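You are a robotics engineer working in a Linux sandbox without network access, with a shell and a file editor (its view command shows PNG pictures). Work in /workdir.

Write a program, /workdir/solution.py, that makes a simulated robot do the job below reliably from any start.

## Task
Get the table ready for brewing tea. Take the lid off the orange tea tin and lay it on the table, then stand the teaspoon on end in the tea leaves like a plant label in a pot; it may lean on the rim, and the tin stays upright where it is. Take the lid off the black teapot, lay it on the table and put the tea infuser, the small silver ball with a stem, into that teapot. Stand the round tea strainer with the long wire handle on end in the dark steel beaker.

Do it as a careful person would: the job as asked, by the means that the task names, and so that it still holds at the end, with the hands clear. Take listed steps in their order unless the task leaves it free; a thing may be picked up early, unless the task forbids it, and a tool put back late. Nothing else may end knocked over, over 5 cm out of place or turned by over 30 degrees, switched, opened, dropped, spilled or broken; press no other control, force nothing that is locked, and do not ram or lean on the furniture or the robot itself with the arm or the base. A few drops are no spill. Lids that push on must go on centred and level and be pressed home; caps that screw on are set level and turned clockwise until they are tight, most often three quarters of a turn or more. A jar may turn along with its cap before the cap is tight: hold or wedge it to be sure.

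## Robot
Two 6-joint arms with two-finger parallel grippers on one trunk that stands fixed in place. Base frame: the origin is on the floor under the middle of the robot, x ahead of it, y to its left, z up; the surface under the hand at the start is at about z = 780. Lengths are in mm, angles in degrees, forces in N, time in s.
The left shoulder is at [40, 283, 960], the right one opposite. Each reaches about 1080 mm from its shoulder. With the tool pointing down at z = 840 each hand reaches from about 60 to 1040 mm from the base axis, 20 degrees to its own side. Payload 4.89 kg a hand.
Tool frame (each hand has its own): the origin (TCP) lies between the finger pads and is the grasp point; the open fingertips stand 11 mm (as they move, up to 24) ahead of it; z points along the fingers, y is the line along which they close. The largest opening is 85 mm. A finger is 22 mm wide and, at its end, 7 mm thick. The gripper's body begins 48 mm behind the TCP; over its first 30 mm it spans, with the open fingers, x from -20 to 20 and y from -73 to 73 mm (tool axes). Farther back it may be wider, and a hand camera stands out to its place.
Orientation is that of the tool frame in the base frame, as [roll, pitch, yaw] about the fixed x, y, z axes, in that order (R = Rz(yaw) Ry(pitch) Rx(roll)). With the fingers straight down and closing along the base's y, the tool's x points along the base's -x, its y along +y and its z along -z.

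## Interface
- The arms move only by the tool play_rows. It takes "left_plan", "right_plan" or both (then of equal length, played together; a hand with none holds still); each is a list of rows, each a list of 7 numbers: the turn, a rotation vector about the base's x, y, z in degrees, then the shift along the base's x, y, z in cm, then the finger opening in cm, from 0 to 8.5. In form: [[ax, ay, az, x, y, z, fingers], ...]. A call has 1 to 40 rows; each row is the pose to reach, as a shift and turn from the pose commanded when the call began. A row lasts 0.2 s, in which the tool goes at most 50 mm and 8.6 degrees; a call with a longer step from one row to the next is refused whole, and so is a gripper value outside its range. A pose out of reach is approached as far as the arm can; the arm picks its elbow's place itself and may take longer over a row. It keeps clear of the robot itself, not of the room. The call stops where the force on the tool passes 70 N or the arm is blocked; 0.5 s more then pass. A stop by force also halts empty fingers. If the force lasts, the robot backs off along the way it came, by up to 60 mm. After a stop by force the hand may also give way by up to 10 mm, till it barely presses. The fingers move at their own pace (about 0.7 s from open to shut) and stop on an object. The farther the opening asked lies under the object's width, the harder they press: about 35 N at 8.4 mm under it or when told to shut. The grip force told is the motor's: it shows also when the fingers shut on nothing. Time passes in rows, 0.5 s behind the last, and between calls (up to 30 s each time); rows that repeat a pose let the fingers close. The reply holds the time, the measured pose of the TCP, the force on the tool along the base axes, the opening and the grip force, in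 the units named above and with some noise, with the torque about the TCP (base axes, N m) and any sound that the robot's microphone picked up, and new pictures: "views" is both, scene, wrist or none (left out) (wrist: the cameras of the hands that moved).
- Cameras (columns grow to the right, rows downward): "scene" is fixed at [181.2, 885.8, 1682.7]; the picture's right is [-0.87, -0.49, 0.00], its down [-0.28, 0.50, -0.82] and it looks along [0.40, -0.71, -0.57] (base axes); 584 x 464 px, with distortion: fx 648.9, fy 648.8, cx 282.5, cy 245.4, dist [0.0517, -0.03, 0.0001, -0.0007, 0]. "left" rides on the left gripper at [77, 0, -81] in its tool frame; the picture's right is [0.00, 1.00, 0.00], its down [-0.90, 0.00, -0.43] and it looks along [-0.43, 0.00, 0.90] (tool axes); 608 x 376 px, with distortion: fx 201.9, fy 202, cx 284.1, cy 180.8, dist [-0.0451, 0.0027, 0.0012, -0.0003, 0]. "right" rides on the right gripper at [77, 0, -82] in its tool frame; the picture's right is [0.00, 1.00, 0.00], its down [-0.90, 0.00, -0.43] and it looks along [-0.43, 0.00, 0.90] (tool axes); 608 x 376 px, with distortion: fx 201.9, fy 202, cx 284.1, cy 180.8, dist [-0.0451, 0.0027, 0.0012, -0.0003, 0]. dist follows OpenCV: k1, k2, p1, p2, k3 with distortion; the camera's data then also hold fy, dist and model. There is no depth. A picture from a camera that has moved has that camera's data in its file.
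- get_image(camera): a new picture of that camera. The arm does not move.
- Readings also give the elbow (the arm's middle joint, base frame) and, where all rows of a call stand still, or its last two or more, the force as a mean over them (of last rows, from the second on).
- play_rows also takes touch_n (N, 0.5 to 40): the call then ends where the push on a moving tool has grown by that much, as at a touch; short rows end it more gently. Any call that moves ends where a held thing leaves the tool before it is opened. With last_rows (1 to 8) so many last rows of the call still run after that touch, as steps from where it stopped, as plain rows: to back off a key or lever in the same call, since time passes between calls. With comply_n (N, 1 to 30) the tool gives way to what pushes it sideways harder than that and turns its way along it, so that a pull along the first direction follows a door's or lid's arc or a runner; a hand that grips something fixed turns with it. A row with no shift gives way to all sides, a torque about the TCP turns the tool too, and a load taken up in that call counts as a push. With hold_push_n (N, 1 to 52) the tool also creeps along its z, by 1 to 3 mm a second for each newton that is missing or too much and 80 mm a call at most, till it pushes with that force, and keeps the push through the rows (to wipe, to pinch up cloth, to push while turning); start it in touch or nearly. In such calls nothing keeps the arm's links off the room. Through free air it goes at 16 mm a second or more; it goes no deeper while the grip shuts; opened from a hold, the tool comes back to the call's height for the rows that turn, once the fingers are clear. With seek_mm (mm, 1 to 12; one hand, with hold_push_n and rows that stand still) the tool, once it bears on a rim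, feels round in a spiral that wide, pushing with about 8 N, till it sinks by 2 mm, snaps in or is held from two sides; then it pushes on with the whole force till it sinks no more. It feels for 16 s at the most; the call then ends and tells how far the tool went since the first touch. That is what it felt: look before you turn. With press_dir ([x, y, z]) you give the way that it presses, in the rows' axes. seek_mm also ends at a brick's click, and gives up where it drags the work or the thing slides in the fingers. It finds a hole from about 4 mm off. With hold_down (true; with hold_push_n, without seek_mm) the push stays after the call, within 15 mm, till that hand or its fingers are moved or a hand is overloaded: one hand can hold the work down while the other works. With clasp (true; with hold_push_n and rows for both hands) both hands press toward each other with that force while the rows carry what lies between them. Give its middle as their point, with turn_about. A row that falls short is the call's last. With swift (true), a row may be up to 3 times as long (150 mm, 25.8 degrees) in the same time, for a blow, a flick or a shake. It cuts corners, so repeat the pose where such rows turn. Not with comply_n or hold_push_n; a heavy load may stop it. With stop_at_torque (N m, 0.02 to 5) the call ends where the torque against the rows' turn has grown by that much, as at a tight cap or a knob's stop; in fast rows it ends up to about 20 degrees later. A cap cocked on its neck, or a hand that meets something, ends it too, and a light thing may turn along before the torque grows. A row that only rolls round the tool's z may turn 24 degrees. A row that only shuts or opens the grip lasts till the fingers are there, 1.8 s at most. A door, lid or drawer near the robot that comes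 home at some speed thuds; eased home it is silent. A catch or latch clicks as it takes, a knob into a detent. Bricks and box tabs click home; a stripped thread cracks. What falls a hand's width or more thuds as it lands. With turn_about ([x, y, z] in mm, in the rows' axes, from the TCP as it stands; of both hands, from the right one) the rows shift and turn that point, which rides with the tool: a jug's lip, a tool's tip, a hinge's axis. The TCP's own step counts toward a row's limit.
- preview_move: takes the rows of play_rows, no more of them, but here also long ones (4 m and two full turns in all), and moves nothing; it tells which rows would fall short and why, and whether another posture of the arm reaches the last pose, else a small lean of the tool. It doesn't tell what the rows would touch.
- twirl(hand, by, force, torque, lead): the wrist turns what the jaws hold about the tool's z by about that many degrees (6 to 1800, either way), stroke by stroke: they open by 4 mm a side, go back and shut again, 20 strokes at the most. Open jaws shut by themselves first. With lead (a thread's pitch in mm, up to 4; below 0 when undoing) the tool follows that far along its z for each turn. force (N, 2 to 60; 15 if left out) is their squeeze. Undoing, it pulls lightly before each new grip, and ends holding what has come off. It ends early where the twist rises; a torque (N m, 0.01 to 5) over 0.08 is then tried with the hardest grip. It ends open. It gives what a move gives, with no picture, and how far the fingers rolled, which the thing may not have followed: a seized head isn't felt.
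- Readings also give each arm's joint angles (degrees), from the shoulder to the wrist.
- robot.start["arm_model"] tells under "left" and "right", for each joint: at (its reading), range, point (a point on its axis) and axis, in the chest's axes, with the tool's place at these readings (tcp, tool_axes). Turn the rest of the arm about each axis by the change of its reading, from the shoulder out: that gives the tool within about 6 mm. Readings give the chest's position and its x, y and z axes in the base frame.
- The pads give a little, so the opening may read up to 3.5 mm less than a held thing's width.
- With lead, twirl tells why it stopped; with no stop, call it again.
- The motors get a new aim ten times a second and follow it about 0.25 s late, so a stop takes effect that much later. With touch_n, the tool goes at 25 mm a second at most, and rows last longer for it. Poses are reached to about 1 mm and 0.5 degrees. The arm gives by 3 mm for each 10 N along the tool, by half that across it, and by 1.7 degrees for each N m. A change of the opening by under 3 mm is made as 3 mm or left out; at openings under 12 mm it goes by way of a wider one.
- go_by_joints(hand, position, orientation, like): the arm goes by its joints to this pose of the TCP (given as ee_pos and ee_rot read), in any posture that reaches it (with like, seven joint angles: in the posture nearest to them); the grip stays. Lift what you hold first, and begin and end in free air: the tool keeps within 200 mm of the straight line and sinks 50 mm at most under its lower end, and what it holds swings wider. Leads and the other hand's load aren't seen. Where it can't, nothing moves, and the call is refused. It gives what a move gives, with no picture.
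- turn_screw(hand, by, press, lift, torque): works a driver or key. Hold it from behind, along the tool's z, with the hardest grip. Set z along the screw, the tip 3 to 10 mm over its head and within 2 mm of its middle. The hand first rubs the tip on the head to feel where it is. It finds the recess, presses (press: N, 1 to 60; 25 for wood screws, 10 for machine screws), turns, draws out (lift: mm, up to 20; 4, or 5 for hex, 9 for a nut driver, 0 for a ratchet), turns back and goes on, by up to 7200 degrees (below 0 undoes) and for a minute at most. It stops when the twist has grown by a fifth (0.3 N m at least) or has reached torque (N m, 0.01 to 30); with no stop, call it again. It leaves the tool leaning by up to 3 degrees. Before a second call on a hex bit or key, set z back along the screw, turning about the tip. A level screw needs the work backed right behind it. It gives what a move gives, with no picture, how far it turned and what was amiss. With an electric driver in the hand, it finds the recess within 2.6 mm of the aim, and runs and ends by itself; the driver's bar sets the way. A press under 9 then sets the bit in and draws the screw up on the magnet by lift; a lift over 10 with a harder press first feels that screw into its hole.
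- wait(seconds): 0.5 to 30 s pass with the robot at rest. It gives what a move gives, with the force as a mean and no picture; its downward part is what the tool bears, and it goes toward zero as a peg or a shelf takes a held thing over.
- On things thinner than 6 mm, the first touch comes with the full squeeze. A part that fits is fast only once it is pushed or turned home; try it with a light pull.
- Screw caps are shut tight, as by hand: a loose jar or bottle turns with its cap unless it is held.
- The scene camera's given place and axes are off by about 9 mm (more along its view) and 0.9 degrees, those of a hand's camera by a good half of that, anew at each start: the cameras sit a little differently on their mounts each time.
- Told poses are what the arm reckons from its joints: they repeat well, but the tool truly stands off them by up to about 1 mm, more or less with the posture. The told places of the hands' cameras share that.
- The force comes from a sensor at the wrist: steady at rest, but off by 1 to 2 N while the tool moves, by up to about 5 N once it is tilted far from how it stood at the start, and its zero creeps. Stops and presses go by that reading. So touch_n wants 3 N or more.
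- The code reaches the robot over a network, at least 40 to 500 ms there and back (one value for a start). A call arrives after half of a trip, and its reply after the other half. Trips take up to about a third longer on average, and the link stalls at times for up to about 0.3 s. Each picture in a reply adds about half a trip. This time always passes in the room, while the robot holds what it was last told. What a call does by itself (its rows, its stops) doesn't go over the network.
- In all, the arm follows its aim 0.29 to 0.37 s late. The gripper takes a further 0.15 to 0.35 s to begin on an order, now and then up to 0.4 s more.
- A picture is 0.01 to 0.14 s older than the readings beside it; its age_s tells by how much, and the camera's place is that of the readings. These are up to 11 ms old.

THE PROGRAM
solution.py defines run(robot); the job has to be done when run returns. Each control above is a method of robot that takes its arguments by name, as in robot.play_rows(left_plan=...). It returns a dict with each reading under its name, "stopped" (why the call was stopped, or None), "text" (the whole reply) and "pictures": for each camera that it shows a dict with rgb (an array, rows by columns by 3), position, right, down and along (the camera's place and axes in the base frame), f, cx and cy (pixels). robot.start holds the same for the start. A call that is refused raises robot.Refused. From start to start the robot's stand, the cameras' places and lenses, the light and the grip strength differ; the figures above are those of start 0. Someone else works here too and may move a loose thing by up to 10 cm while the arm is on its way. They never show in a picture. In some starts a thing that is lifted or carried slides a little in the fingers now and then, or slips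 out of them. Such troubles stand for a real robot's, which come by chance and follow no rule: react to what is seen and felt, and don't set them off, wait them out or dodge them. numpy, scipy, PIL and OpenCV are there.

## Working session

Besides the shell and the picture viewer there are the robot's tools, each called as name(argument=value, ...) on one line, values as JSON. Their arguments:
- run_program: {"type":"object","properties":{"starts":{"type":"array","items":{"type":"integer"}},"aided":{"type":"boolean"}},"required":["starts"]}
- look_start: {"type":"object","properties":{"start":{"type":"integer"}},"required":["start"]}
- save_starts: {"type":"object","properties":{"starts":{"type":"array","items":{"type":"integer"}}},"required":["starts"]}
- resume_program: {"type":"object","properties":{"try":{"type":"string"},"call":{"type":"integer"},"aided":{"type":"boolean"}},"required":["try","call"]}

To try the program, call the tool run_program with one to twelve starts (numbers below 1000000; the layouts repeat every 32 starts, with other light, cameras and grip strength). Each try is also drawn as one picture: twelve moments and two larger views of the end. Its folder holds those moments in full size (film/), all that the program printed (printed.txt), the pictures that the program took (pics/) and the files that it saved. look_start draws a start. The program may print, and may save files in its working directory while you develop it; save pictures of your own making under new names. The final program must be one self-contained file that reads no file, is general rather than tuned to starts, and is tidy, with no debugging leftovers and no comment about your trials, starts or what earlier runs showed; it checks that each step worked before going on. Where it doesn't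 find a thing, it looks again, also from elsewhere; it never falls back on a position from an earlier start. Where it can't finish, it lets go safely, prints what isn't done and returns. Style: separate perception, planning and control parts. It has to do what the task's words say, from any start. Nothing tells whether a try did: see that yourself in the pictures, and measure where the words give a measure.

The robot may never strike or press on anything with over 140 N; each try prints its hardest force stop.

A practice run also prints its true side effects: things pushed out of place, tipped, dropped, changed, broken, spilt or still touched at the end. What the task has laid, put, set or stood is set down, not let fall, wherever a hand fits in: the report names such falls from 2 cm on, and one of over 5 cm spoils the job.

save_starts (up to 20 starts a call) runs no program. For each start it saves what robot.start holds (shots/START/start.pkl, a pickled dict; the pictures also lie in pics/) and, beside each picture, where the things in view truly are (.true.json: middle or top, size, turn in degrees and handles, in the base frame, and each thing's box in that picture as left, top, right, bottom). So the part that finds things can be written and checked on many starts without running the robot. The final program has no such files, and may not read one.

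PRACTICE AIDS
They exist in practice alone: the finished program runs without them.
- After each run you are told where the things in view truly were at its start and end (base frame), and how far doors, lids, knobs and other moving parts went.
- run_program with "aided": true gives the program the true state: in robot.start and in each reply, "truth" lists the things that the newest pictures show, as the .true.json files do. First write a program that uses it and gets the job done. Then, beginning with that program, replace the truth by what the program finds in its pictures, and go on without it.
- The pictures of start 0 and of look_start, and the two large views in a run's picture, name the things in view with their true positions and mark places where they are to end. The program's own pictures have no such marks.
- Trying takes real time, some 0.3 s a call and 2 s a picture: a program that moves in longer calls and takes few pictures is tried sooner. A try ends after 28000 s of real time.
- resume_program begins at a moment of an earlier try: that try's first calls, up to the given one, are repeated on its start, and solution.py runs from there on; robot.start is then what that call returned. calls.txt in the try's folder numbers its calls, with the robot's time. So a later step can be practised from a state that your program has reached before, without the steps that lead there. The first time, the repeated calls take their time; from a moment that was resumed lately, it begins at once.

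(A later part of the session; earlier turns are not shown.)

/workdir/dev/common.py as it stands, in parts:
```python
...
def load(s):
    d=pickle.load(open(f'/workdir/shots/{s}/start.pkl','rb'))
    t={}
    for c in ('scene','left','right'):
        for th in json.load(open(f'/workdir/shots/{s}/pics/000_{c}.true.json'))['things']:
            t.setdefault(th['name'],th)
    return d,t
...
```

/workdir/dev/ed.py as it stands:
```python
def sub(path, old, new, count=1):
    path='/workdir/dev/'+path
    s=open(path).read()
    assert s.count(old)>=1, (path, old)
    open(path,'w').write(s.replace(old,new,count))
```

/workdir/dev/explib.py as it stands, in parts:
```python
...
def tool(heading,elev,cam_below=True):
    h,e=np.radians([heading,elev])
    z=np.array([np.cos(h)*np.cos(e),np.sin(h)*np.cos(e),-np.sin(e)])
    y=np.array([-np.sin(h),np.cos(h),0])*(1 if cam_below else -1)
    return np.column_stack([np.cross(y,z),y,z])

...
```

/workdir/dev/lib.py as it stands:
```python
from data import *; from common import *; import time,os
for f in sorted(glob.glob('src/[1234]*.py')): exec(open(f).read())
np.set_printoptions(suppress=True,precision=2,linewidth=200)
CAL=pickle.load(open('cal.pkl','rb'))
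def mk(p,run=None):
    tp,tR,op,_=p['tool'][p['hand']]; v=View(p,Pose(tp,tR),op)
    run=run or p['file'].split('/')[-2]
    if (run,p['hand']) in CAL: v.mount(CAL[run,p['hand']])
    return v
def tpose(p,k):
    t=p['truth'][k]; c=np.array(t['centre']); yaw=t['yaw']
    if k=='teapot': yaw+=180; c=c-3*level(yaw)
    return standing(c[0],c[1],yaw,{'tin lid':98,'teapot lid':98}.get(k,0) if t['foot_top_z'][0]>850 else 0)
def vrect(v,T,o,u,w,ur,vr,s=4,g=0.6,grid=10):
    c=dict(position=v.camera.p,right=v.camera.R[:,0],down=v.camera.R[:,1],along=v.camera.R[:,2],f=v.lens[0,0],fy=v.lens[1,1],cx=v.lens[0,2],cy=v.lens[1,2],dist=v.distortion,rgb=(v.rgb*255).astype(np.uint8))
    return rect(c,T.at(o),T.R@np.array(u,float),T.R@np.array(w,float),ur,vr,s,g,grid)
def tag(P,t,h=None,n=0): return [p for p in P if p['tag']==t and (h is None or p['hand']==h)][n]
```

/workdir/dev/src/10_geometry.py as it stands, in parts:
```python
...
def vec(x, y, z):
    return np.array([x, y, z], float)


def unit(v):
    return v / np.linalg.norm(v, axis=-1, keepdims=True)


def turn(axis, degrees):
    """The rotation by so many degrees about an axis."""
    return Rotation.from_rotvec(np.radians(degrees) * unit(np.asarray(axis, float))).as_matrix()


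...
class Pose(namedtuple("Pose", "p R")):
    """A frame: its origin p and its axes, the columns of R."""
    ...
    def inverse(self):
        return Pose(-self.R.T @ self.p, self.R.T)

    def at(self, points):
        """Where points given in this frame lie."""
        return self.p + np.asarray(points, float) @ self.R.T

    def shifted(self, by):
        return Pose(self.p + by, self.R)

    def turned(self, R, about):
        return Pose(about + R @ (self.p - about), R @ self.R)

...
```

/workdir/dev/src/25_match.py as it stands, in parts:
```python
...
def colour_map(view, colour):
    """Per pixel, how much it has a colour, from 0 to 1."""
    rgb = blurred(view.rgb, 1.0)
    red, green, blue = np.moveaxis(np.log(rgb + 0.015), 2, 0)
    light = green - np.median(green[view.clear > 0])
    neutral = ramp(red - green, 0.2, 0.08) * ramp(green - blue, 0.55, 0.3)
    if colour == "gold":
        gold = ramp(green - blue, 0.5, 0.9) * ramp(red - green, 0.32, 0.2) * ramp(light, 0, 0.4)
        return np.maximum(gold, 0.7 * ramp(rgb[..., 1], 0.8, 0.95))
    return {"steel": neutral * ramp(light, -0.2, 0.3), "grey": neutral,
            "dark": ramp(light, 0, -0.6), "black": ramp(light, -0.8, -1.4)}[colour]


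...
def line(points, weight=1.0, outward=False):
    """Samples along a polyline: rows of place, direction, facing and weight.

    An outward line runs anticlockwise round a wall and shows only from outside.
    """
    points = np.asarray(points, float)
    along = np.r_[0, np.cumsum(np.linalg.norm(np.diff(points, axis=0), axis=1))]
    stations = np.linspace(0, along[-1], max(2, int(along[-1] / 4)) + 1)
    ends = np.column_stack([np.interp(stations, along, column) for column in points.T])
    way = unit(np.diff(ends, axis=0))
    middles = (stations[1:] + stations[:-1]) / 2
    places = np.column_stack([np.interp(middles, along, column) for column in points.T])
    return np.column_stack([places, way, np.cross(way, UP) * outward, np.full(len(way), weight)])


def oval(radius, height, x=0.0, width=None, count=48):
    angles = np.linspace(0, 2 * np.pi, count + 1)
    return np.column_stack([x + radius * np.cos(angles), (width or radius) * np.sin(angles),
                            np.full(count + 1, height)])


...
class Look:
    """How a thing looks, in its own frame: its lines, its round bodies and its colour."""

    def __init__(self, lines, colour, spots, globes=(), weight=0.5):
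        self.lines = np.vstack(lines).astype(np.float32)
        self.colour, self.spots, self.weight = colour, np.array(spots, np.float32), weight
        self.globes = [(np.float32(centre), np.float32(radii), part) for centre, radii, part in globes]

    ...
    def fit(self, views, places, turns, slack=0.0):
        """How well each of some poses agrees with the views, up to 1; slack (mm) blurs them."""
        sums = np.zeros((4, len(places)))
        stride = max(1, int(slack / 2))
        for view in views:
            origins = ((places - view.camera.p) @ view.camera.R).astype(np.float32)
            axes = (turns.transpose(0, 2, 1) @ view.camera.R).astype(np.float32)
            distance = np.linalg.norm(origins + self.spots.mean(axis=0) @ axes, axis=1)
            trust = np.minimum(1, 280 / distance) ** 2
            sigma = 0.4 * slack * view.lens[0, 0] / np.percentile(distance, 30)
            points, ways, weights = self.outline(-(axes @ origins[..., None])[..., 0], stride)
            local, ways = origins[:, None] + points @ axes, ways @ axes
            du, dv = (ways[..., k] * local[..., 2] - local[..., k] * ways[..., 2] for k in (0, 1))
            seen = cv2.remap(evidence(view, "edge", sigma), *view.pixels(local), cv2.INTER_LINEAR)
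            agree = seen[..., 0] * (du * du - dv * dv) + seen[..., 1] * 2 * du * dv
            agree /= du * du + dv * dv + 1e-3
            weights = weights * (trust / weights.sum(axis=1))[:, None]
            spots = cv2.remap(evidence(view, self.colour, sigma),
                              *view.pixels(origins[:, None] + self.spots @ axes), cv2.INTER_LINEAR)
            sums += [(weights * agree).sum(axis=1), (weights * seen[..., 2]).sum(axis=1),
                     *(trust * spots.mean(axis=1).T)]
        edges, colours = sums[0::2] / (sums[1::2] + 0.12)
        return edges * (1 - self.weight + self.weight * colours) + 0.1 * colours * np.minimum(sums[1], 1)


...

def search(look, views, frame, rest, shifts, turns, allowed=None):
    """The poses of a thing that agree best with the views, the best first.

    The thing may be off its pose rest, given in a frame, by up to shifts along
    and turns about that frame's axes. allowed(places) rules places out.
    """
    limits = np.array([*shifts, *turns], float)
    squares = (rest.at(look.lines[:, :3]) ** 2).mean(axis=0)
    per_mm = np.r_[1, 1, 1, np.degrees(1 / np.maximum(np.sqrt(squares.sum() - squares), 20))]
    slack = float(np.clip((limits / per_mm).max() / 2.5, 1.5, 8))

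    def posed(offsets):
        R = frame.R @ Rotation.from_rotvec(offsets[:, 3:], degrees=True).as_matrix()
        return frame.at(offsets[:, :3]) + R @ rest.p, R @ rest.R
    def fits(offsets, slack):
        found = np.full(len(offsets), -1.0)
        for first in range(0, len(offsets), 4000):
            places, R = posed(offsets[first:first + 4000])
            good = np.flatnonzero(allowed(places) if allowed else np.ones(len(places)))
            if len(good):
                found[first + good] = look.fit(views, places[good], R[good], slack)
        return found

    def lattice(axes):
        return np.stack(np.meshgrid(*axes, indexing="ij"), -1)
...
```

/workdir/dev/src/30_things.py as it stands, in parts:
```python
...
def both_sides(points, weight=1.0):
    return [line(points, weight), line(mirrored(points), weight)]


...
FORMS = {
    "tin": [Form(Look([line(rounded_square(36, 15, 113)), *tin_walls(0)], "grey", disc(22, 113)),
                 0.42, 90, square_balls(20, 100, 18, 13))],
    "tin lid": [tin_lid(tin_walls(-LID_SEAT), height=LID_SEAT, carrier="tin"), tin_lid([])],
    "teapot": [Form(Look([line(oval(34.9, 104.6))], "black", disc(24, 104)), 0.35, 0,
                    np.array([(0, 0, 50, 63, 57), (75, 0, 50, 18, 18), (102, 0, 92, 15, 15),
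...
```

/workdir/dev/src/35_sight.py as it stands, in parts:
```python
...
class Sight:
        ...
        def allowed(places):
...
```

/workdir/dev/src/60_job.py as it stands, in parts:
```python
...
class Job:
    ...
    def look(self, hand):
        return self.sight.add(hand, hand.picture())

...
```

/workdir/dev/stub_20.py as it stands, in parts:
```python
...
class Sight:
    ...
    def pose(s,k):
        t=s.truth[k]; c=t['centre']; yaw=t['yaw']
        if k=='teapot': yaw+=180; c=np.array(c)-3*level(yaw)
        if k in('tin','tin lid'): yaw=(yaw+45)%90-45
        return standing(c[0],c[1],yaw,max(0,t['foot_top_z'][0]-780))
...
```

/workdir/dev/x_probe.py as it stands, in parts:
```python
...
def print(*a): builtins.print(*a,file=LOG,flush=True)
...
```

View /workdir/dev/z.png

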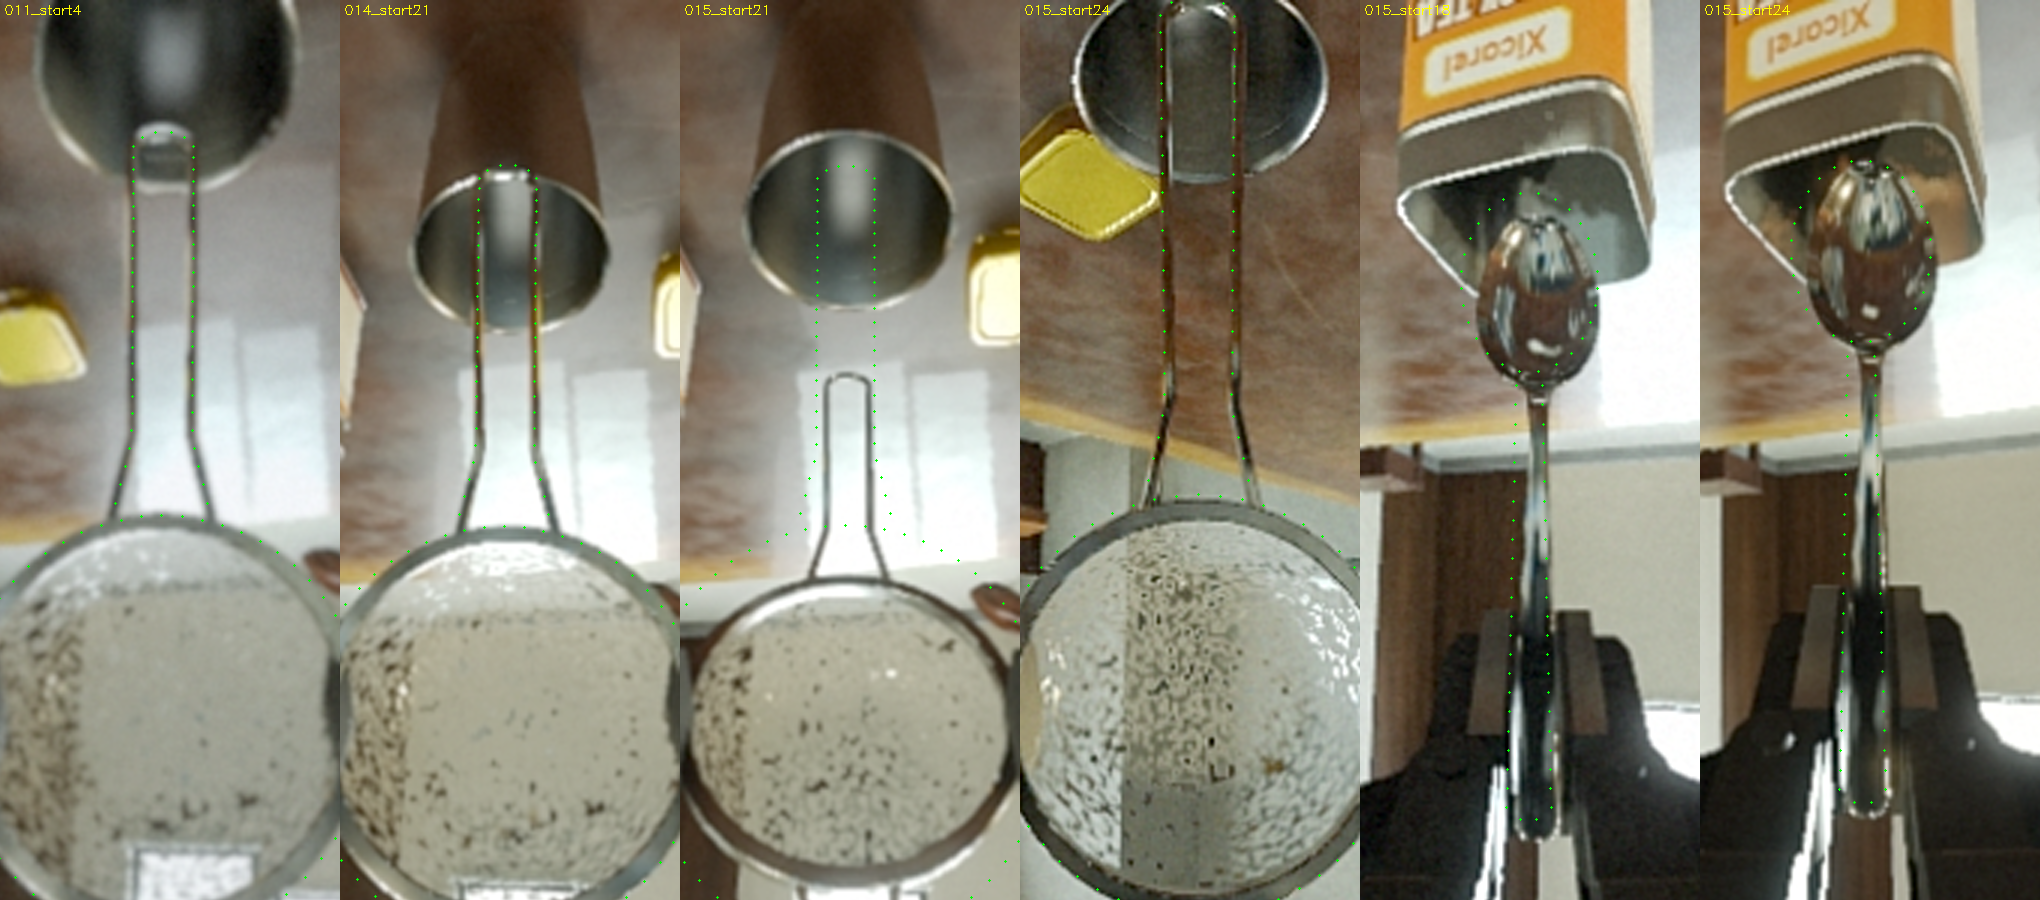

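```bash
cd /workdir/dev && python - <<'E'
from ed import sub
sub('src/25_match.py','''    An outward line runs anticlockwise round a wall and shows only from outside.
''','''    An outward line runs anticlockwise round a wall and shows only from outside.
    A line of negative weight is one that should not be seen.
''')
sub('src/25_match.py','''            weights = weights * (trust / weights.sum(axis=1))[:, None]
''','''            counted = np.maximum(weights, 0)
            scale = trust / counted.sum(axis=1)
''')
sub('src/25_match.py','''            sums += [(weights * agree).sum(axis=1), (weights * seen[..., 2]).sum(axis=1),
''','''            sums += [scale * (weights * agree).sum(axis=1), scale * (counted * seen[..., 2]).sum(axis=1),
''')
sub('src/25_match.py','def search(look, views, frame, rest, shifts, turns, allowed=None):','def search(look, views, frame, rest, shifts, turns, allowed=None, doubt=0.0):')
sub('src/25_match.py','''allowed(places) rules places out.
''','''allowed(places) rules places out, and
    doubt is taken off the fit for each millimetre that the thing is off.
''')
sub('src/25_match.py','''        return found

    def lattice''','''        return found - doubt * np.linalg.norm(offsets / per_mm, axis=1)

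    def lattice''')
sub('src/25_match.py','''    if colour == "gold":''','''    if colour == "any":
        return np.ones_like(light)
    if colour == "gold":''')
sub('src/25_match.py','''    def __init__(self, lines, colour, spots, globes=(), weight=0.5):
        self.lines = np.vstack(lines).astype(np.float32)
        self.colour, self.spots, self.weight = colour, np.array(spots, np.float32), weight
''','''    def __init__(self, lines, colour="any", spots=None, globes=(), weight=0.5):
        self.lines = np.vstack(lines).astype(np.float32)
        self.spots = self.lines[::8, :3] if spots is None else np.array(spots, np.float32)
        self.colour, self.weight = colour, weight * (colour != "any")
''')
E
cat > t_in5.py <<'E'
from t_in import *
C=pickle.load(open('held.pkl','rb'))
def strl(i,we,wn):
    plane=[Pose(vec(0, 0, 35.6), turn((0, 1, 0), -14)),Pose(vec(0, 0, 2.5), np.eye(3))][i]
    h=plane.at([(-143.4, 0, 0), (-143, 4, 0), (-139, 7.7, 0), (-53, 6.2, 0), (-37, 9.5, 0)])
    return Look([line(plane.at(oval(36.4,0))),*both_sides(h,0.7),*both_sides(h[:3],we),*both_sides(plane.at([(-147,7.8,0),(-175,8.3,0)]),wn)])
def spl(i,wb,wh):
    handle = [(-116, 0, 3), (-113, 4.7, 2), (-88, 4.1, 4.4), (-23, 2.7, 14)]
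    return Look([line(oval(21.3, 12, width=14.9),wb), *both_sides(handle,wh)])
VAR={'strainer':[lambda i:strl(i,3,-1),lambda i:strl(i,5,-2),lambda i:strl(i,3,-3)],'spoon':[lambda i:spl(i,1,1),lambda i:spl(i,1,.3),lambda i:spl(i,1,.01)],'infuser':[lambda i:Look([FORMS['infuser'][i].look.lines])]}
def centred(held,f):
    axis=unit(held.at(f.foot)-held.at(f.head)); R=Rotation.align_vectors([axis*(1,0,1)],[axis])[0].as_matrix()
    h=held.turned(R,held.at(f.head)); return h.shifted(-h.at(f.head)*(0,1,0))
for k in sys.argv[1:]:
 for vi,mkL in enumerate(VAR[k]):
  for doubt in (0.002,0.005):
    res={}; seen={}
    for r,p,kk,i,held in C:
        if kk!=k or p['tag'].startswith('lifted') or (k=='strainer' and r in('015_start21','014_start23')): continue
        seen[r]=seen.get(r,0)+1
        if seen[r]>1: continue
        f=FORMS[k][i]; held=centred(Pose(*held),f); v=mk(p,r); L=mkL(i)
        for case,(dx,dz,th) in enumerate(((0,0,0),(6,0,0),(0,-6,0),(0,0,9),(0,0,-9),(-5,5,20),(4,-4,-15))):
            h=held.turned(turn((0,1,0),th),held.at(f.head)).shifted(vec(dx,0,dz)); head=Pose(h.at(f.head),np.eye(3))
            m=search(L,[v],v.tool@head,head.inverse()@h,(16,1.5,16),(0,30,0),doubt=doubt)[0]
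            res.setdefault(case,[]).append([np.linalg.norm((m.pose.at(f.foot)-v.tool.at(held.at(f.foot)))[:2]),m.fit])
    a=np.array([res[c] for c in sorted(res)])
    print(k,vi,doubt,'mean',a[...,0].mean(1).round(0),'max',a[...,0].max(1).round(0),'minfit',a[...,1].min(1).round(2),flush=True)
E
(python t_in5.py strainer > o0.txt & python t_in5.py spoon infuser > o1.txt; wait); cat o0.txt o1.txt
```

```text
strainer 0 0.002 mean [ 8. 12.  9.  8. 11. 18. 14.] max [17. 17. 17. 16. 17. 38. 44.] minfit [0.59 0.58 0.58 0.57 0.57 0.54 0.54]
strainer 0 0.005 mean [ 7.  9. 11. 15. 14. 31. 19.] max [17. 17. 17. 31. 47. 47. 47.] minfit [0.57 0.53 0.54 0.53 0.5  0.48 0.45]
strainer 1 0.002 mean [11. 13. 13. 15. 12. 19. 12.] max [29. 29. 29. 31. 29. 47. 29.] minfit [0.57 0.57 0.57 0.56 0.56 0.53 0.54]
strainer 1 0.005 mean [ 8. 11. 11. 15. 11. 32. 14.] max [17. 29. 29. 33. 17. 47. 47.] minfit [0.55 0.52 0.53 0.52 0.49 0.47 0.44]
strainer 2 0.002 mean [15. 15. 14. 18. 12. 20. 13.] max [31. 31. 31. 31. 29. 38. 29.] minfit [0.55 0.55 0.54 0.57 0.55 0.54 0.53]
strainer 2 0.005 mean [10. 10. 13. 20. 10. 31. 14.] max [28. 28. 30. 32. 17. 47. 45.] minfit [0.53 0.51 0.49 0.53 0.5  0.48 0.45]
spoon 0 0.002 mean [ 6.  7.  7.  6. 10.  4. 11.] max [19. 17. 17. 13. 17.  8. 18.] minfit [0.55 0.54 0.54 0.55 0.53 0.55 0.52]
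spoon 0 0.005 mean [ 3.  6.  5.  4. 10.  5. 13.] max [ 8. 17. 16. 10. 17. 22. 22.] minfit [0.54 0.51 0.52 0.51 0.51 0.45 0.47]
spoon 1 0.002 mean [ 6.  7.  6.  5.  8.  4. 10.] max [18. 17. 17. 19. 17.  9. 17.] minfit [0.56 0.56 0.55 0.56 0.55 0.56 0.53]
spoon 1 0.005 mean [ 5.  6.  5.  4. 10.  7. 12.] max [17. 18. 16. 20. 17. 41. 21.] minfit [0.54 0.51 0.51 0.38 0.5  0.32 0.49]
spoon 2 0.002 mean [5. 6. 6. 5. 7. 4. 8.] max [18. 14. 19. 14. 18.  8. 16.] minfit [0.55 0.54 0.54 0.56 0.54 0.56 0.54]
spoon 2 0.005 mean [ 5.  6.  5.  4.  9.  7. 10.] max [17. 17. 16. 21. 18. 50. 17.] minfit [0.54 0.52 0.52 0.36 0.5  0.34 0.47]
infuser 0 0.002 mean [1. 3. 1. 2. 4. 3. 4.] max [3. 6. 5. 7. 7. 7. 7.] minfit [0.62 0.61 0.61 0.61 0.61 0.58 0.6 ]
infuser 0 0.005 mean [1. 2. 1. 1. 4. 2. 4.] max [2. 6. 2. 3. 6. 3. 6.] minfit [0.61 0.59 0.58 0.58 0.58 0.54 0.53]
```

```bash
cd /workdir/dev && sed -i 's/^for k in sys.argv\[1:\]:/for k in (sys.argv[1:] if __name__=="__main__" else []):/' t_in5.py && cat > t_in6.py <<'E'
from t_in5 import *
k=sys.argv[1]; seen={}
for r,p,kk,i,held in C:
    if kk!=k or p['tag'].startswith('lifted') or (k=='strainer' and r in('015_start21','014_start23')): continue
    seen[r]=seen.get(r,0)+1
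    if seen[r]>1: continue
    f=FORMS[k][i]; held=centred(Pose(*held),f); v=mk(p,r); L=VAR[k][0](i); out=f'{r:12s}'
    for case,(dx,dz,th) in enumerate(((0,0,0),(6,0,0),(0,0,9),(0,0,-9),(-5,5,20),(4,-4,-15),(10,-16,25))):
        h=held.turned(turn((0,1,0),th),held.at(f.head)).shifted(vec(dx,0,dz)); head=Pose(h.at(f.head),np.eye(3))
        m0=search(L,[v],v.tool@head,head.inverse()@h,(2,1.5,2),(0,2,0))[0]
        m=search(L,[v],v.tool@head,head.inverse()@h,(16,1.5,16),(0,30,0),doubt=0.001)[0]
        e=lambda P:np.linalg.norm((P.at(f.foot)-v.tool.at(held.at(f.foot)))[:2])
        out+=f' | {m0.fit:.2f} {m.fit:.2f} {e(v.tool@h):2.0f}>{e(m.pose):2.0f}'
    print(out,flush=True)
E
(python t_in6.py strainer > o0.txt & python t_in6.py spoon > o1.txt; wait); cat o0.txt o1.txt
```

```text
010_start3   | 0.61 0.68  0>16 | 0.44 0.68  4>16 | 0.54 0.63 23>30 | 0.67 0.68 23>16 | 0.59 0.61 43>18 | 0.54 0.66 32>16 | 0.19 0.56 81>39
011_start1   | 0.66 0.67  0>17 | 0.50 0.66  4>17 | 0.59 0.65 23>17 | 0.65 0.67 23>17 | 0.62 0.63 43>17 | 0.47 0.66 32>17 | 0.18 0.59 81>51
011_start11  | 0.64 0.67  0>16 | 0.50 0.66  4>15 | 0.54 0.66 23>16 | 0.61 0.68 23>16 | 0.60 0.64 43>16 | 0.43 0.67 32>16 | 0.11 0.51 81>61
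011_start19  | 0.68 0.70  0>15 | 0.51 0.70  4>15 | 0.56 0.69 23>15 | 0.66 0.71 23>15 | 0.59 0.64 43>14 | 0.51 0.70 32>15 | 0.21 0.62 81>12
011_start2   | 0.69 0.69  0> 2 | 0.52 0.64  4>17 | 0.63 0.68 23> 2 | 0.65 0.67 23> 2 | 0.59 0.64 43>35 | 0.50 0.66 32> 2 | 0.22 0.62 81>35
011_start22  | 0.69 0.62  0>15 | 0.54 0.65  4>16 | 0.56 0.68 23> 1 | 0.64 0.62 23>15 | 0.58 0.66 43> 1 | 0.47 0.61 32>15 | 0.21 0.58 81>10
011_start4   | 0.66 0.64  0>14 | 0.53 0.63  4>14 | 0.55 0.60 23>13 | 0.57 0.64 23>14 | 0.53 0.60 43>14 | 0.51 0.63 32>14 | 0.24 0.57 81>42
011_start5   | 0.63 0.68  0>17 | 0.48 0.68  4>17 | 0.60 0.67 23>17 | 0.68 0.69 23>17 | 0.59 0.62 43>16 | 0.41 0.68 32>18 | 0.13 0.54 81>45
014_start21  | 0.67 0.67  0> 1 | 0.52 0.65  4> 3 | 0.53 0.66 23> 1 | 0.51 0.66 23> 1 | 0.52 0.65 43> 1 | 0.46 0.65 32> 1 | 0.12 0.54 80> 0
015_start18  | 0.66 0.67  0> 8 | 0.56 0.67  4> 8 | 0.56 0.65 23>10 | 0.50 0.65 23> 8 | 0.54 0.63 43>10 | 0.51 0.64 32> 8 | 0.15 0.61 80> 8
015_start23  | 0.61 0.63  0> 6 | 0.56 0.63  4> 6 | 0.44 0.66 23> 4 | 0.47 0.65 23> 4 | 0.54 0.65 43> 4 | 0.48 0.63 32> 4 | 0.08 0.56 80> 4
015_start24  | 0.58 0.60  0> 4 | 0.42 0.60  3> 4 | 0.54 0.58 23>12 | 0.46 0.59 23> 4 | 0.49 0.55 44>27 | 0.28 0.58 33> 4 | 0.19 0.53 81>28
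015_start25  | 0.66 0.65  0> 1 | 0.53 0.65  4> 2 | 0.49 0.65 23> 2 | 0.48 0.64 23> 2 | 0.42 0.63 43> 2 | 0.47 0.63 32> 2 | 0.22 0.61 80> 0
010_start3   | 0.59 0.61  0> 7 | 0.44 0.61  3> 7 | 0.45 0.62 17> 6 | 0.61 0.60 17>17 | 0.46 0.62 29> 6 | 0.56 0.60 22> 7 | 0.18 0.54 64> 7
011_start1   | 0.61 0.63  0> 8 | 0.46 0.60  3> 5 | 0.46 0.63 17> 8 | 0.63 0.62 17> 8 | 0.39 0.62 29> 8 | 0.58 0.60 22> 5 | 0.21 0.57 64> 5
011_start11  | 0.63 0.64  0> 5 | 0.51 0.63  3> 5 | 0.46 0.64 17> 6 | 0.63 0.63 17> 4 | 0.39 0.66 29> 6 | 0.58 0.63 22> 5 | 0.24 0.60 64> 4
011_start19  | 0.60 0.61  0>13 | 0.48 0.62  3>10 | 0.43 0.61 17>13 | 0.62 0.61 17>13 | 0.36 0.59 29> 1 | 0.53 0.60 22>13 | 0.20 0.59 64> 9
011_start2   | 0.61 0.59  0>15 | 0.49 0.58  3>10 | 0.45 0.61 17> 3 | 0.59 0.58 17>11 | 0.41 0.61 29> 3 | 0.56 0.61 22> 9 | 0.22 0.59 64> 8
011_start22  | 0.66 0.67  0> 4 | 0.49 0.66  3> 4 | 0.49 0.67 17> 2 | 0.62 0.66 17> 2 | 0.47 0.68 29> 4 | 0.58 0.65 22> 2 | 0.20 0.62 64> 2
011_start4   | 0.59 0.60  0>10 | 0.46 0.60  3>10 | 0.42 0.61 17> 3 | 0.59 0.60 17>10 | 0.38 0.60 29> 3 | 0.54 0.59 22>10 | 0.27 0.55 64> 0
011_start5   | 0.59 0.59  0>11 | 0.39 0.59  3> 6 | 0.36 0.59 17>11 | 0.61 0.61 17>17 | 0.34 0.59 29>12 | 0.54 0.61 22>17 | 0.13 0.54 64>10
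015_start18  | 0.49 0.61  0>19 | 0.37 0.60  3>19 | 0.40 0.61 17>19 | 0.60 0.60 17>18 | 0.46 0.62 29> 9 | 0.57 0.60 22>16 | 0.26 0.55 64> 6
015_start20  | 0.56 0.58  0> 7 | 0.48 0.56  3>15 | 0.52 0.57 17> 3 | 0.57 0.58 17> 7 | 0.44 0.58 29> 8 | 0.51 0.55 22>15 | 0.31 0.38 64>67
015_start21  | 0.61 0.62  0> 5 | 0.46 0.62  3> 5 | 0.50 0.63 17> 5 | 0.61 0.62 17> 4 | 0.46 0.60 29> 4 | 0.59 0.60 22> 2 | 0.40 0.57 64> 2
015_start24  | 0.56 0.55  0> 2 | 0.41 0.56  3> 2 | 0.46 0.57 17> 2 | 0.49 0.55 17> 2 | 0.42 0.57 29> 2 | 0.45 0.55 22> 2 | 0.28 0.52 64> 2
015_start25  | 0.64 0.63  0> 7 | 0.52 0.62  3> 8 | 0.51 0.63 17> 7 | 0.60 0.63 17> 7 | 0.46 0.63 30> 6 | 0.61 0.62 22> 7 | 0.37 0.60 64> 3
```

```bash
cd /workdir/dev && cat > t_in7.py <<'E'
from t_in5 import *
def strl(i,we,wn,n=30):
    plane=[Pose(vec(0, 0, 35.6), turn((0, 1, 0), -14)),Pose(vec(0, 0, 2.5), np.eye(3))][i]
    h=plane.at([(-144.4, 0, 0), (-144, 4, 0), (-140, 7.7, 0), (-140+n, 7.7-n*.0174, 0)])
    return Look([*both_sides(h,1),*both_sides(h[:3],we),*both_sides(plane.at([(-148,7.8,0),(-148-n,8.3,0)]),wn)])
def spl(i,n):
    return Look([line(oval(21.3, 12, width=14.9)), *both_sides([(-23, 2.7, 14),(-23-n,2.7+n*.02,14-n*.15)])])
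VAR={'strainer':[lambda i:strl(i,1,-0.7),lambda i:strl(i,2,-1,20),lambda i:strl(i,1,-1,40)],'spoon':[lambda i:spl(i,20),lambda i:spl(i,50)],'infuser':[lambda i:Look([FORMS['infuser'][i].look.lines])]}
for k in sys.argv[1:]:
 for vi,mkL in enumerate(VAR[k]):
  for sh,doubt in ((0,0.0005),(0,0.002),(6,0.002)):
    res={}; seen={}; real=[]
    for r,p,kk,i,held in C:
        if kk!=k or p['tag'].startswith('lifted'): continue
        seen[r]=seen.get(r,0)+1
        if seen[r]>1: continue
        f=FORMS[k][i]; held=centred(Pose(*held),f); v=mk(p,r); L=mkL(i)
        for case,(dx,dz,th) in enumerate(((0,0,0),(6,0,0),(0,-6,0),(0,0,9),(0,0,-9),(-5,5,20),(4,-4,-15),(10,-16,25))):
            h=held.turned(turn((0,1,0),th),held.at(f.head)).shifted(vec(dx,0,dz)); head=Pose(h.at(f.head),np.eye(3))
            m=search(L,[v],v.tool@head,head.inverse()@h,(sh,1.5,sh),(0,35,0),doubt=doubt)[0]
            d=(m.pose.at(f.foot)-v.tool.at(held.at(f.foot)))
            if k=='strainer' and r in('015_start21','014_start23'): real.append((d.round(),round(m.fit,2))); break
            res.setdefault(case,[]).append([np.linalg.norm(d[:2]),m.fit])
    a=np.array([res[c] for c in sorted(res)])
    print(k,vi,sh,doubt,'mean',a[...,0].mean(1).round(0),'max',a[...,0].max(1).round(0),'minfit',a[...,1].min().round(2),real,flush=True)
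E
(python t_in7.py strainer > o0.txt & python t_in7.py spoon infuser > o1.txt; wait); cat o0.txt o1.txt
```

```text
strainer 0 0 0.0005 mean [10. 13.  9. 11. 11. 11. 10.  7.] max [16. 19. 13. 17. 16. 17. 16. 32.] minfit 0.44 [(array([ 0., -2.,  0.]), 0.67), (array([ 69., -13.,  18.]), 0.73)]
strainer 0 0 0.002 mean [10. 13.  9. 11. 11. 11. 13.  7.] max [16. 19. 13. 17. 16. 17. 43. 35.] minfit 0.31 [(array([ 0., -2.,  0.]), 0.66), (array([ 69., -13.,  18.]), 0.61)]
strainer 0 6 0.002 mean [11. 11.  8. 10. 12. 10. 12.  9.] max [17. 20. 15. 20. 20. 17. 20. 25.] minfit 0.28 [(array([-0., -2.,  1.]), 0.66), (array([ 71., -14.,  17.]), 0.63)]
strainer 1 0 0.0005 mean [10. 14.  8.  9. 10. 10.  8. 10.] max [28. 26. 31. 29. 28. 29. 28. 30.] minfit 0.45 [(array([ 0., -2.,  0.]), 0.61), (array([ 69., -13.,  18.]), 0.69)]
strainer 1 0 0.002 mean [ 8. 11.  8. 11. 10. 10.  6. 10.] max [28. 26. 31. 29. 17. 30. 15. 30.] minfit 0.32 [(array([ 0., -2.,  0.]), 0.61), (array([ 69., -13.,  18.]), 0.58)]
strainer 1 6 0.002 mean [ 8. 10.  8. 10. 12. 10. 10. 10.] max [24. 23. 26. 25. 22. 27. 20. 27.] minfit 0.32 [(array([-2., -1.,  4.]), 0.61), (array([ 71., -14.,  17.]), 0.59)]
strainer 2 0 0.0005 mean [11. 13. 12. 11. 14. 11. 14.  9.] max [18. 19. 40. 18. 45. 19. 43. 30.] minfit 0.41 [(array([ 0., -2.,  0.]), 0.62), (array([ 69., -13.,  18.]), 0.75)]
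strainer 2 0 0.002 mean [ 9. 13.  9. 10. 14. 13. 14. 11.] max [18. 19. 14. 18. 45. 28. 43. 46.] minfit 0.26 [(array([ 0., -1.,  0.]), 0.62), (array([ 69., -13.,  18.]), 0.64)]
strainer 2 6 0.002 mean [10. 14.  9. 10. 13. 14. 12.  7.] max [21. 24. 18. 22. 21. 29. 20. 12.] minfit 0.36 [(array([ 8., -2., -8.]), 0.62), (array([ 71., -14.,  17.]), 0.66)]
spoon 0 0 0.0005 mean [ 5. 17.  4.  5.  7.  4. 10. 18.] max [ 19.  35.  13.  19.  19.  15.  21. 109.] minfit 0.24 []
spoon 0 0 0.002 mean [ 5. 16.  4.  5.  7.  6. 11. 16.] max [19. 34. 13. 19. 19. 44. 21. 66.] minfit 0.21 []
spoon 0 6 0.002 mean [ 5.  9.  6.  4.  8.  6. 11. 29.] max [17. 16. 15. 12. 16. 20. 22. 79.] minfit 0.31 []
spoon 1 0 0.0005 mean [ 6. 19.  4.  6.  7.  5. 11.  5.] max [20. 35. 13. 20. 20. 15. 21. 33.] minfit 0.29 []
spoon 1 0 0.002 mean [ 6. 17.  4.  6.  8.  4. 12. 19.] max [19. 35. 13. 20. 20. 11. 21. 71.] minfit 0.26 []
spoon 1 6 0.002 mean [ 6.  9.  6.  4. 10.  4. 11. 23.] max [18. 18. 17. 12. 18.  9. 18. 78.] minfit 0.32 []
infuser 0 0 0.0005 mean [ 1.  2.  5.  1.  1.  2.  2. 25.] max [ 2.  4.  6.  2.  2.  3.  2. 46.] minfit 0.34 []
infuser 0 0 0.002 mean [ 1.  2.  4.  1.  1.  2.  2. 31.] max [ 2.  4.  5.  2.  2.  3.  2. 46.] minfit 0.34 []
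infuser 0 6 0.002 mean [ 1.  2.  1.  1.  3.  2.  2. 14.] max [ 6.  6.  2.  3.  6.  3.  4. 40.] minfit 0.37 []
```

```bash
cd /workdir/dev && cat > t_in8.py <<'E'
from t_in5 import *
from collections import defaultdict
def strl(i,we,wn,n=30,ring=0):
    plane=[Pose(vec(0, 0, 35.6), turn((0, 1, 0), -14)),Pose(vec(0, 0, 2.5), np.eye(3))][i]
    h=plane.at([(-144.4, 0, 0), (-144, 4, 0), (-140, 7.7, 0), (-140+n, 7.7-n*.0174, 0)])
    return Look([*both_sides(h,1),*both_sides(h[:3],we),*both_sides(plane.at([(-148,7.8,0),(-148-n,8.3,0)]),wn)]+([line(plane.at(oval(36.4,0)),ring)] if ring else []))
def spl(i,n):
    return Look([line(oval(21.3, 12, width=14.9)), *both_sides([(-23, 2.7, 14),(-23-n,2.7+n*.02,14-n*.15)])])
VAR={'strainer':[lambda i:strl(i,1,-0.7),lambda i:strl(i,2,-1,20),lambda i:strl(i,1,-0.7,ring=0.15)],'spoon':[lambda i:spl(i,20),lambda i:Look([FORMS['spoon'][i].look.lines])],'infuser':[lambda i:Look([FORMS['infuser'][i].look.lines])]}
G=defaultdict(list)
for c in C: G[c[0],c[2]].append(c)
for k in sys.argv[1:]:
 for vi,mkL in enumerate(VAR[k]):
  for sh,doubt in ((6,0.001),(12,0.001),(12,0.003)):
    res={}; real=[]
    for (r,kk),cs in G.items():
        if kk!=k or len(cs)<2: continue
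        _,_,_,i,held=cs[0]; f=FORMS[k][i]; held=centred(Pose(*held),f); V=[mk(c[1],r) for c in cs[:2]]; L=mkL(i)
        for v in V: v.camera=v.tool.inverse()@v.camera
        tool=V[1].tool
        for case,(dx,dz,th) in enumerate(((0,0,0),(6,0,0),(0,-6,0),(0,0,9),(0,0,-9),(-5,5,20),(4,-4,-15),(10,-16,25))):
            h=held.turned(turn((0,1,0),th),held.at(f.head)).shifted(vec(dx,0,dz)); head=Pose(h.at(f.head),np.eye(3))
            m=search(L,V,head,head.inverse()@h,(sh,1.5,sh),(0,35,0),doubt=doubt)[0]
            d=tool.R@(m.pose.at(f.foot)-held.at(f.foot))
            if k=='strainer' and r in('015_start21','014_start23'): real.append((d.round(),round(m.fit,2))); break
            res.setdefault(case,[]).append([np.linalg.norm(d[:2]),m.fit,abs(d[2])])
    a=np.array([res[c] for c in sorted(res)])
    print(k,vi,sh,doubt,'mean',a[...,0].mean(1).round(0),'max',a[...,0].max(1).round(0),'dz',a[0,:,2].max().round(0),'minfit',a[...,1].min().round(2),real,flush=True)
E
(python t_in8.py strainer > o0.txt & python t_in8.py spoon infuser > o1.txt; wait); cat o0.txt o1.txt
```

```text
strainer 0 6 0.001 mean [4. 4. 5. 5. 7. 6. 8. 5.] max [12.  9. 15. 16. 47. 15. 46. 16.] dz 8.0 minfit 0.4 [(array([-9.,  1., -6.]), 0.72), (array([ 71., -13.,  17.]), 0.74)]
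strainer 0 12 0.001 mean [ 5.  3.  4.  6.  8.  9. 14.  7.] max [ 11.   9.  12.  16.  44.  16. 111.  19.] dz 14.0 minfit 0.42 [(array([-10.,   1.,  -5.]), 0.74), (array([ 69., -13.,  18.]), 0.75)]
strainer 0 12 0.003 mean [ 2.  3.  4.  6.  8.  9. 12.  9.] max [ 4. 12. 14. 17. 45. 21. 46. 19.] dz 13.0 minfit 0.32 [(array([-8.,  0., -9.]), 0.72), (array([ 69., -13.,  18.]), 0.62)]
strainer 1 6 0.001 mean [4. 4. 5. 4. 4. 4. 3. 8.] max [13. 14. 16. 12. 14. 12. 12. 21.] dz 8.0 minfit 0.38 [(array([-11.,   1.,  -4.]), 0.76), (array([ 73., -14.,  15.]), 0.7)]
strainer 1 12 0.001 mean [ 5.  5.  6.  4.  4.  6. 60.  7.] max [ 14.  14.  15.  10.  15.  12. 114.  20.] dz 15.0 minfit 0.46 [(array([-11.,   1.,  -4.]), 0.76), (array([ 70., -13.,  17.]), 0.71)]
strainer 1 12 0.003 mean [ 3.  3.  5.  6.  5.  9. 13.  9.] max [ 14.  13.  15.  12.  14.  23. 112.  24.] dz 13.0 minfit 0.3 [(array([-10.,   1.,  -4.]), 0.74), (array([ 70., -13.,  17.]), 0.58)]
strainer 2 6 0.001 mean [ 5.  7.  7.  4. 11.  5. 10.  8.] max [17. 52. 53. 17. 56. 17. 52. 22.] dz 4.0 minfit 0.41 [(array([-12.,   1.,  -1.]), 0.7), (array([ 64., -12.,  21.]), 0.7)]
strainer 2 12 0.001 mean [ 4.  4.  5.  5. 11. 10. 10. 12.] max [17. 17. 17. 17. 56. 81. 52. 81.] dz 5.0 minfit 0.5 [(array([-12.,   1.,  -1.]), 0.7), (array([ 78., -15.,  11.]), 0.76)]
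strainer 2 12 0.003 mean [ 3.  3.  4.  5.  8.  5. 16. 17.] max [ 6.  6. 14. 17. 49. 20. 53. 81.] dz 2.0 minfit 0.36 [(array([-13.,   1.,  -0.]), 0.69), (array([ 78., -15.,  11.]), 0.66)]
spoon 0 6 0.001 mean [ 4.  6.  2.  3.  5.  3.  5. 13.] max [ 7. 26.  6.  5. 18.  9. 25. 97.] dz 3.0 minfit 0.3 []
spoon 0 12 0.001 mean [4. 4. 4. 4. 5. 6. 4. 4.] max [ 8.  8.  7.  6. 18. 23.  7. 25.] dz 3.0 minfit 0.36 []
spoon 0 12 0.003 mean [ 3.  4.  3.  4.  5.  5.  6. 14.] max [ 7.  7.  6.  8. 16. 22. 22. 70.] dz 3.0 minfit 0.29 []
spoon 1 6 0.001 mean [3. 6. 2. 2. 4. 4. 4. 3.] max [ 8. 27.  5.  8. 18.  8. 21.  8.] dz 2.0 minfit 0.48 []
spoon 1 12 0.001 mean [3. 3. 3. 5. 5. 5. 6. 2.] max [ 8. 10.  6. 10. 28.  8. 28.  8.] dz 4.0 minfit 0.53 []
spoon 1 12 0.003 mean [4. 5. 2. 2. 5. 4. 6. 6.] max [28. 27.  5.  6. 20.  6. 23. 39.] dz 2.0 minfit 0.34 []
infuser 0 6 0.001 mean [1. 1. 1. 2. 2. 2. 1. 3.] max [3. 4. 2. 4. 4. 3. 3. 4.] dz 5.0 minfit 0.5 []
infuser 0 12 0.001 mean [1. 1. 1. 2. 2. 2. 2. 2.] max [3. 3. 3. 4. 4. 4. 3. 3.] dz 5.0 minfit 0.65 []
infuser 0 12 0.003 mean [1. 1. 1. 1. 2. 2. 2. 2.] max [3. 4. 2. 3. 4. 4. 6. 3.] dz 3.0 minfit 0.59 []
```

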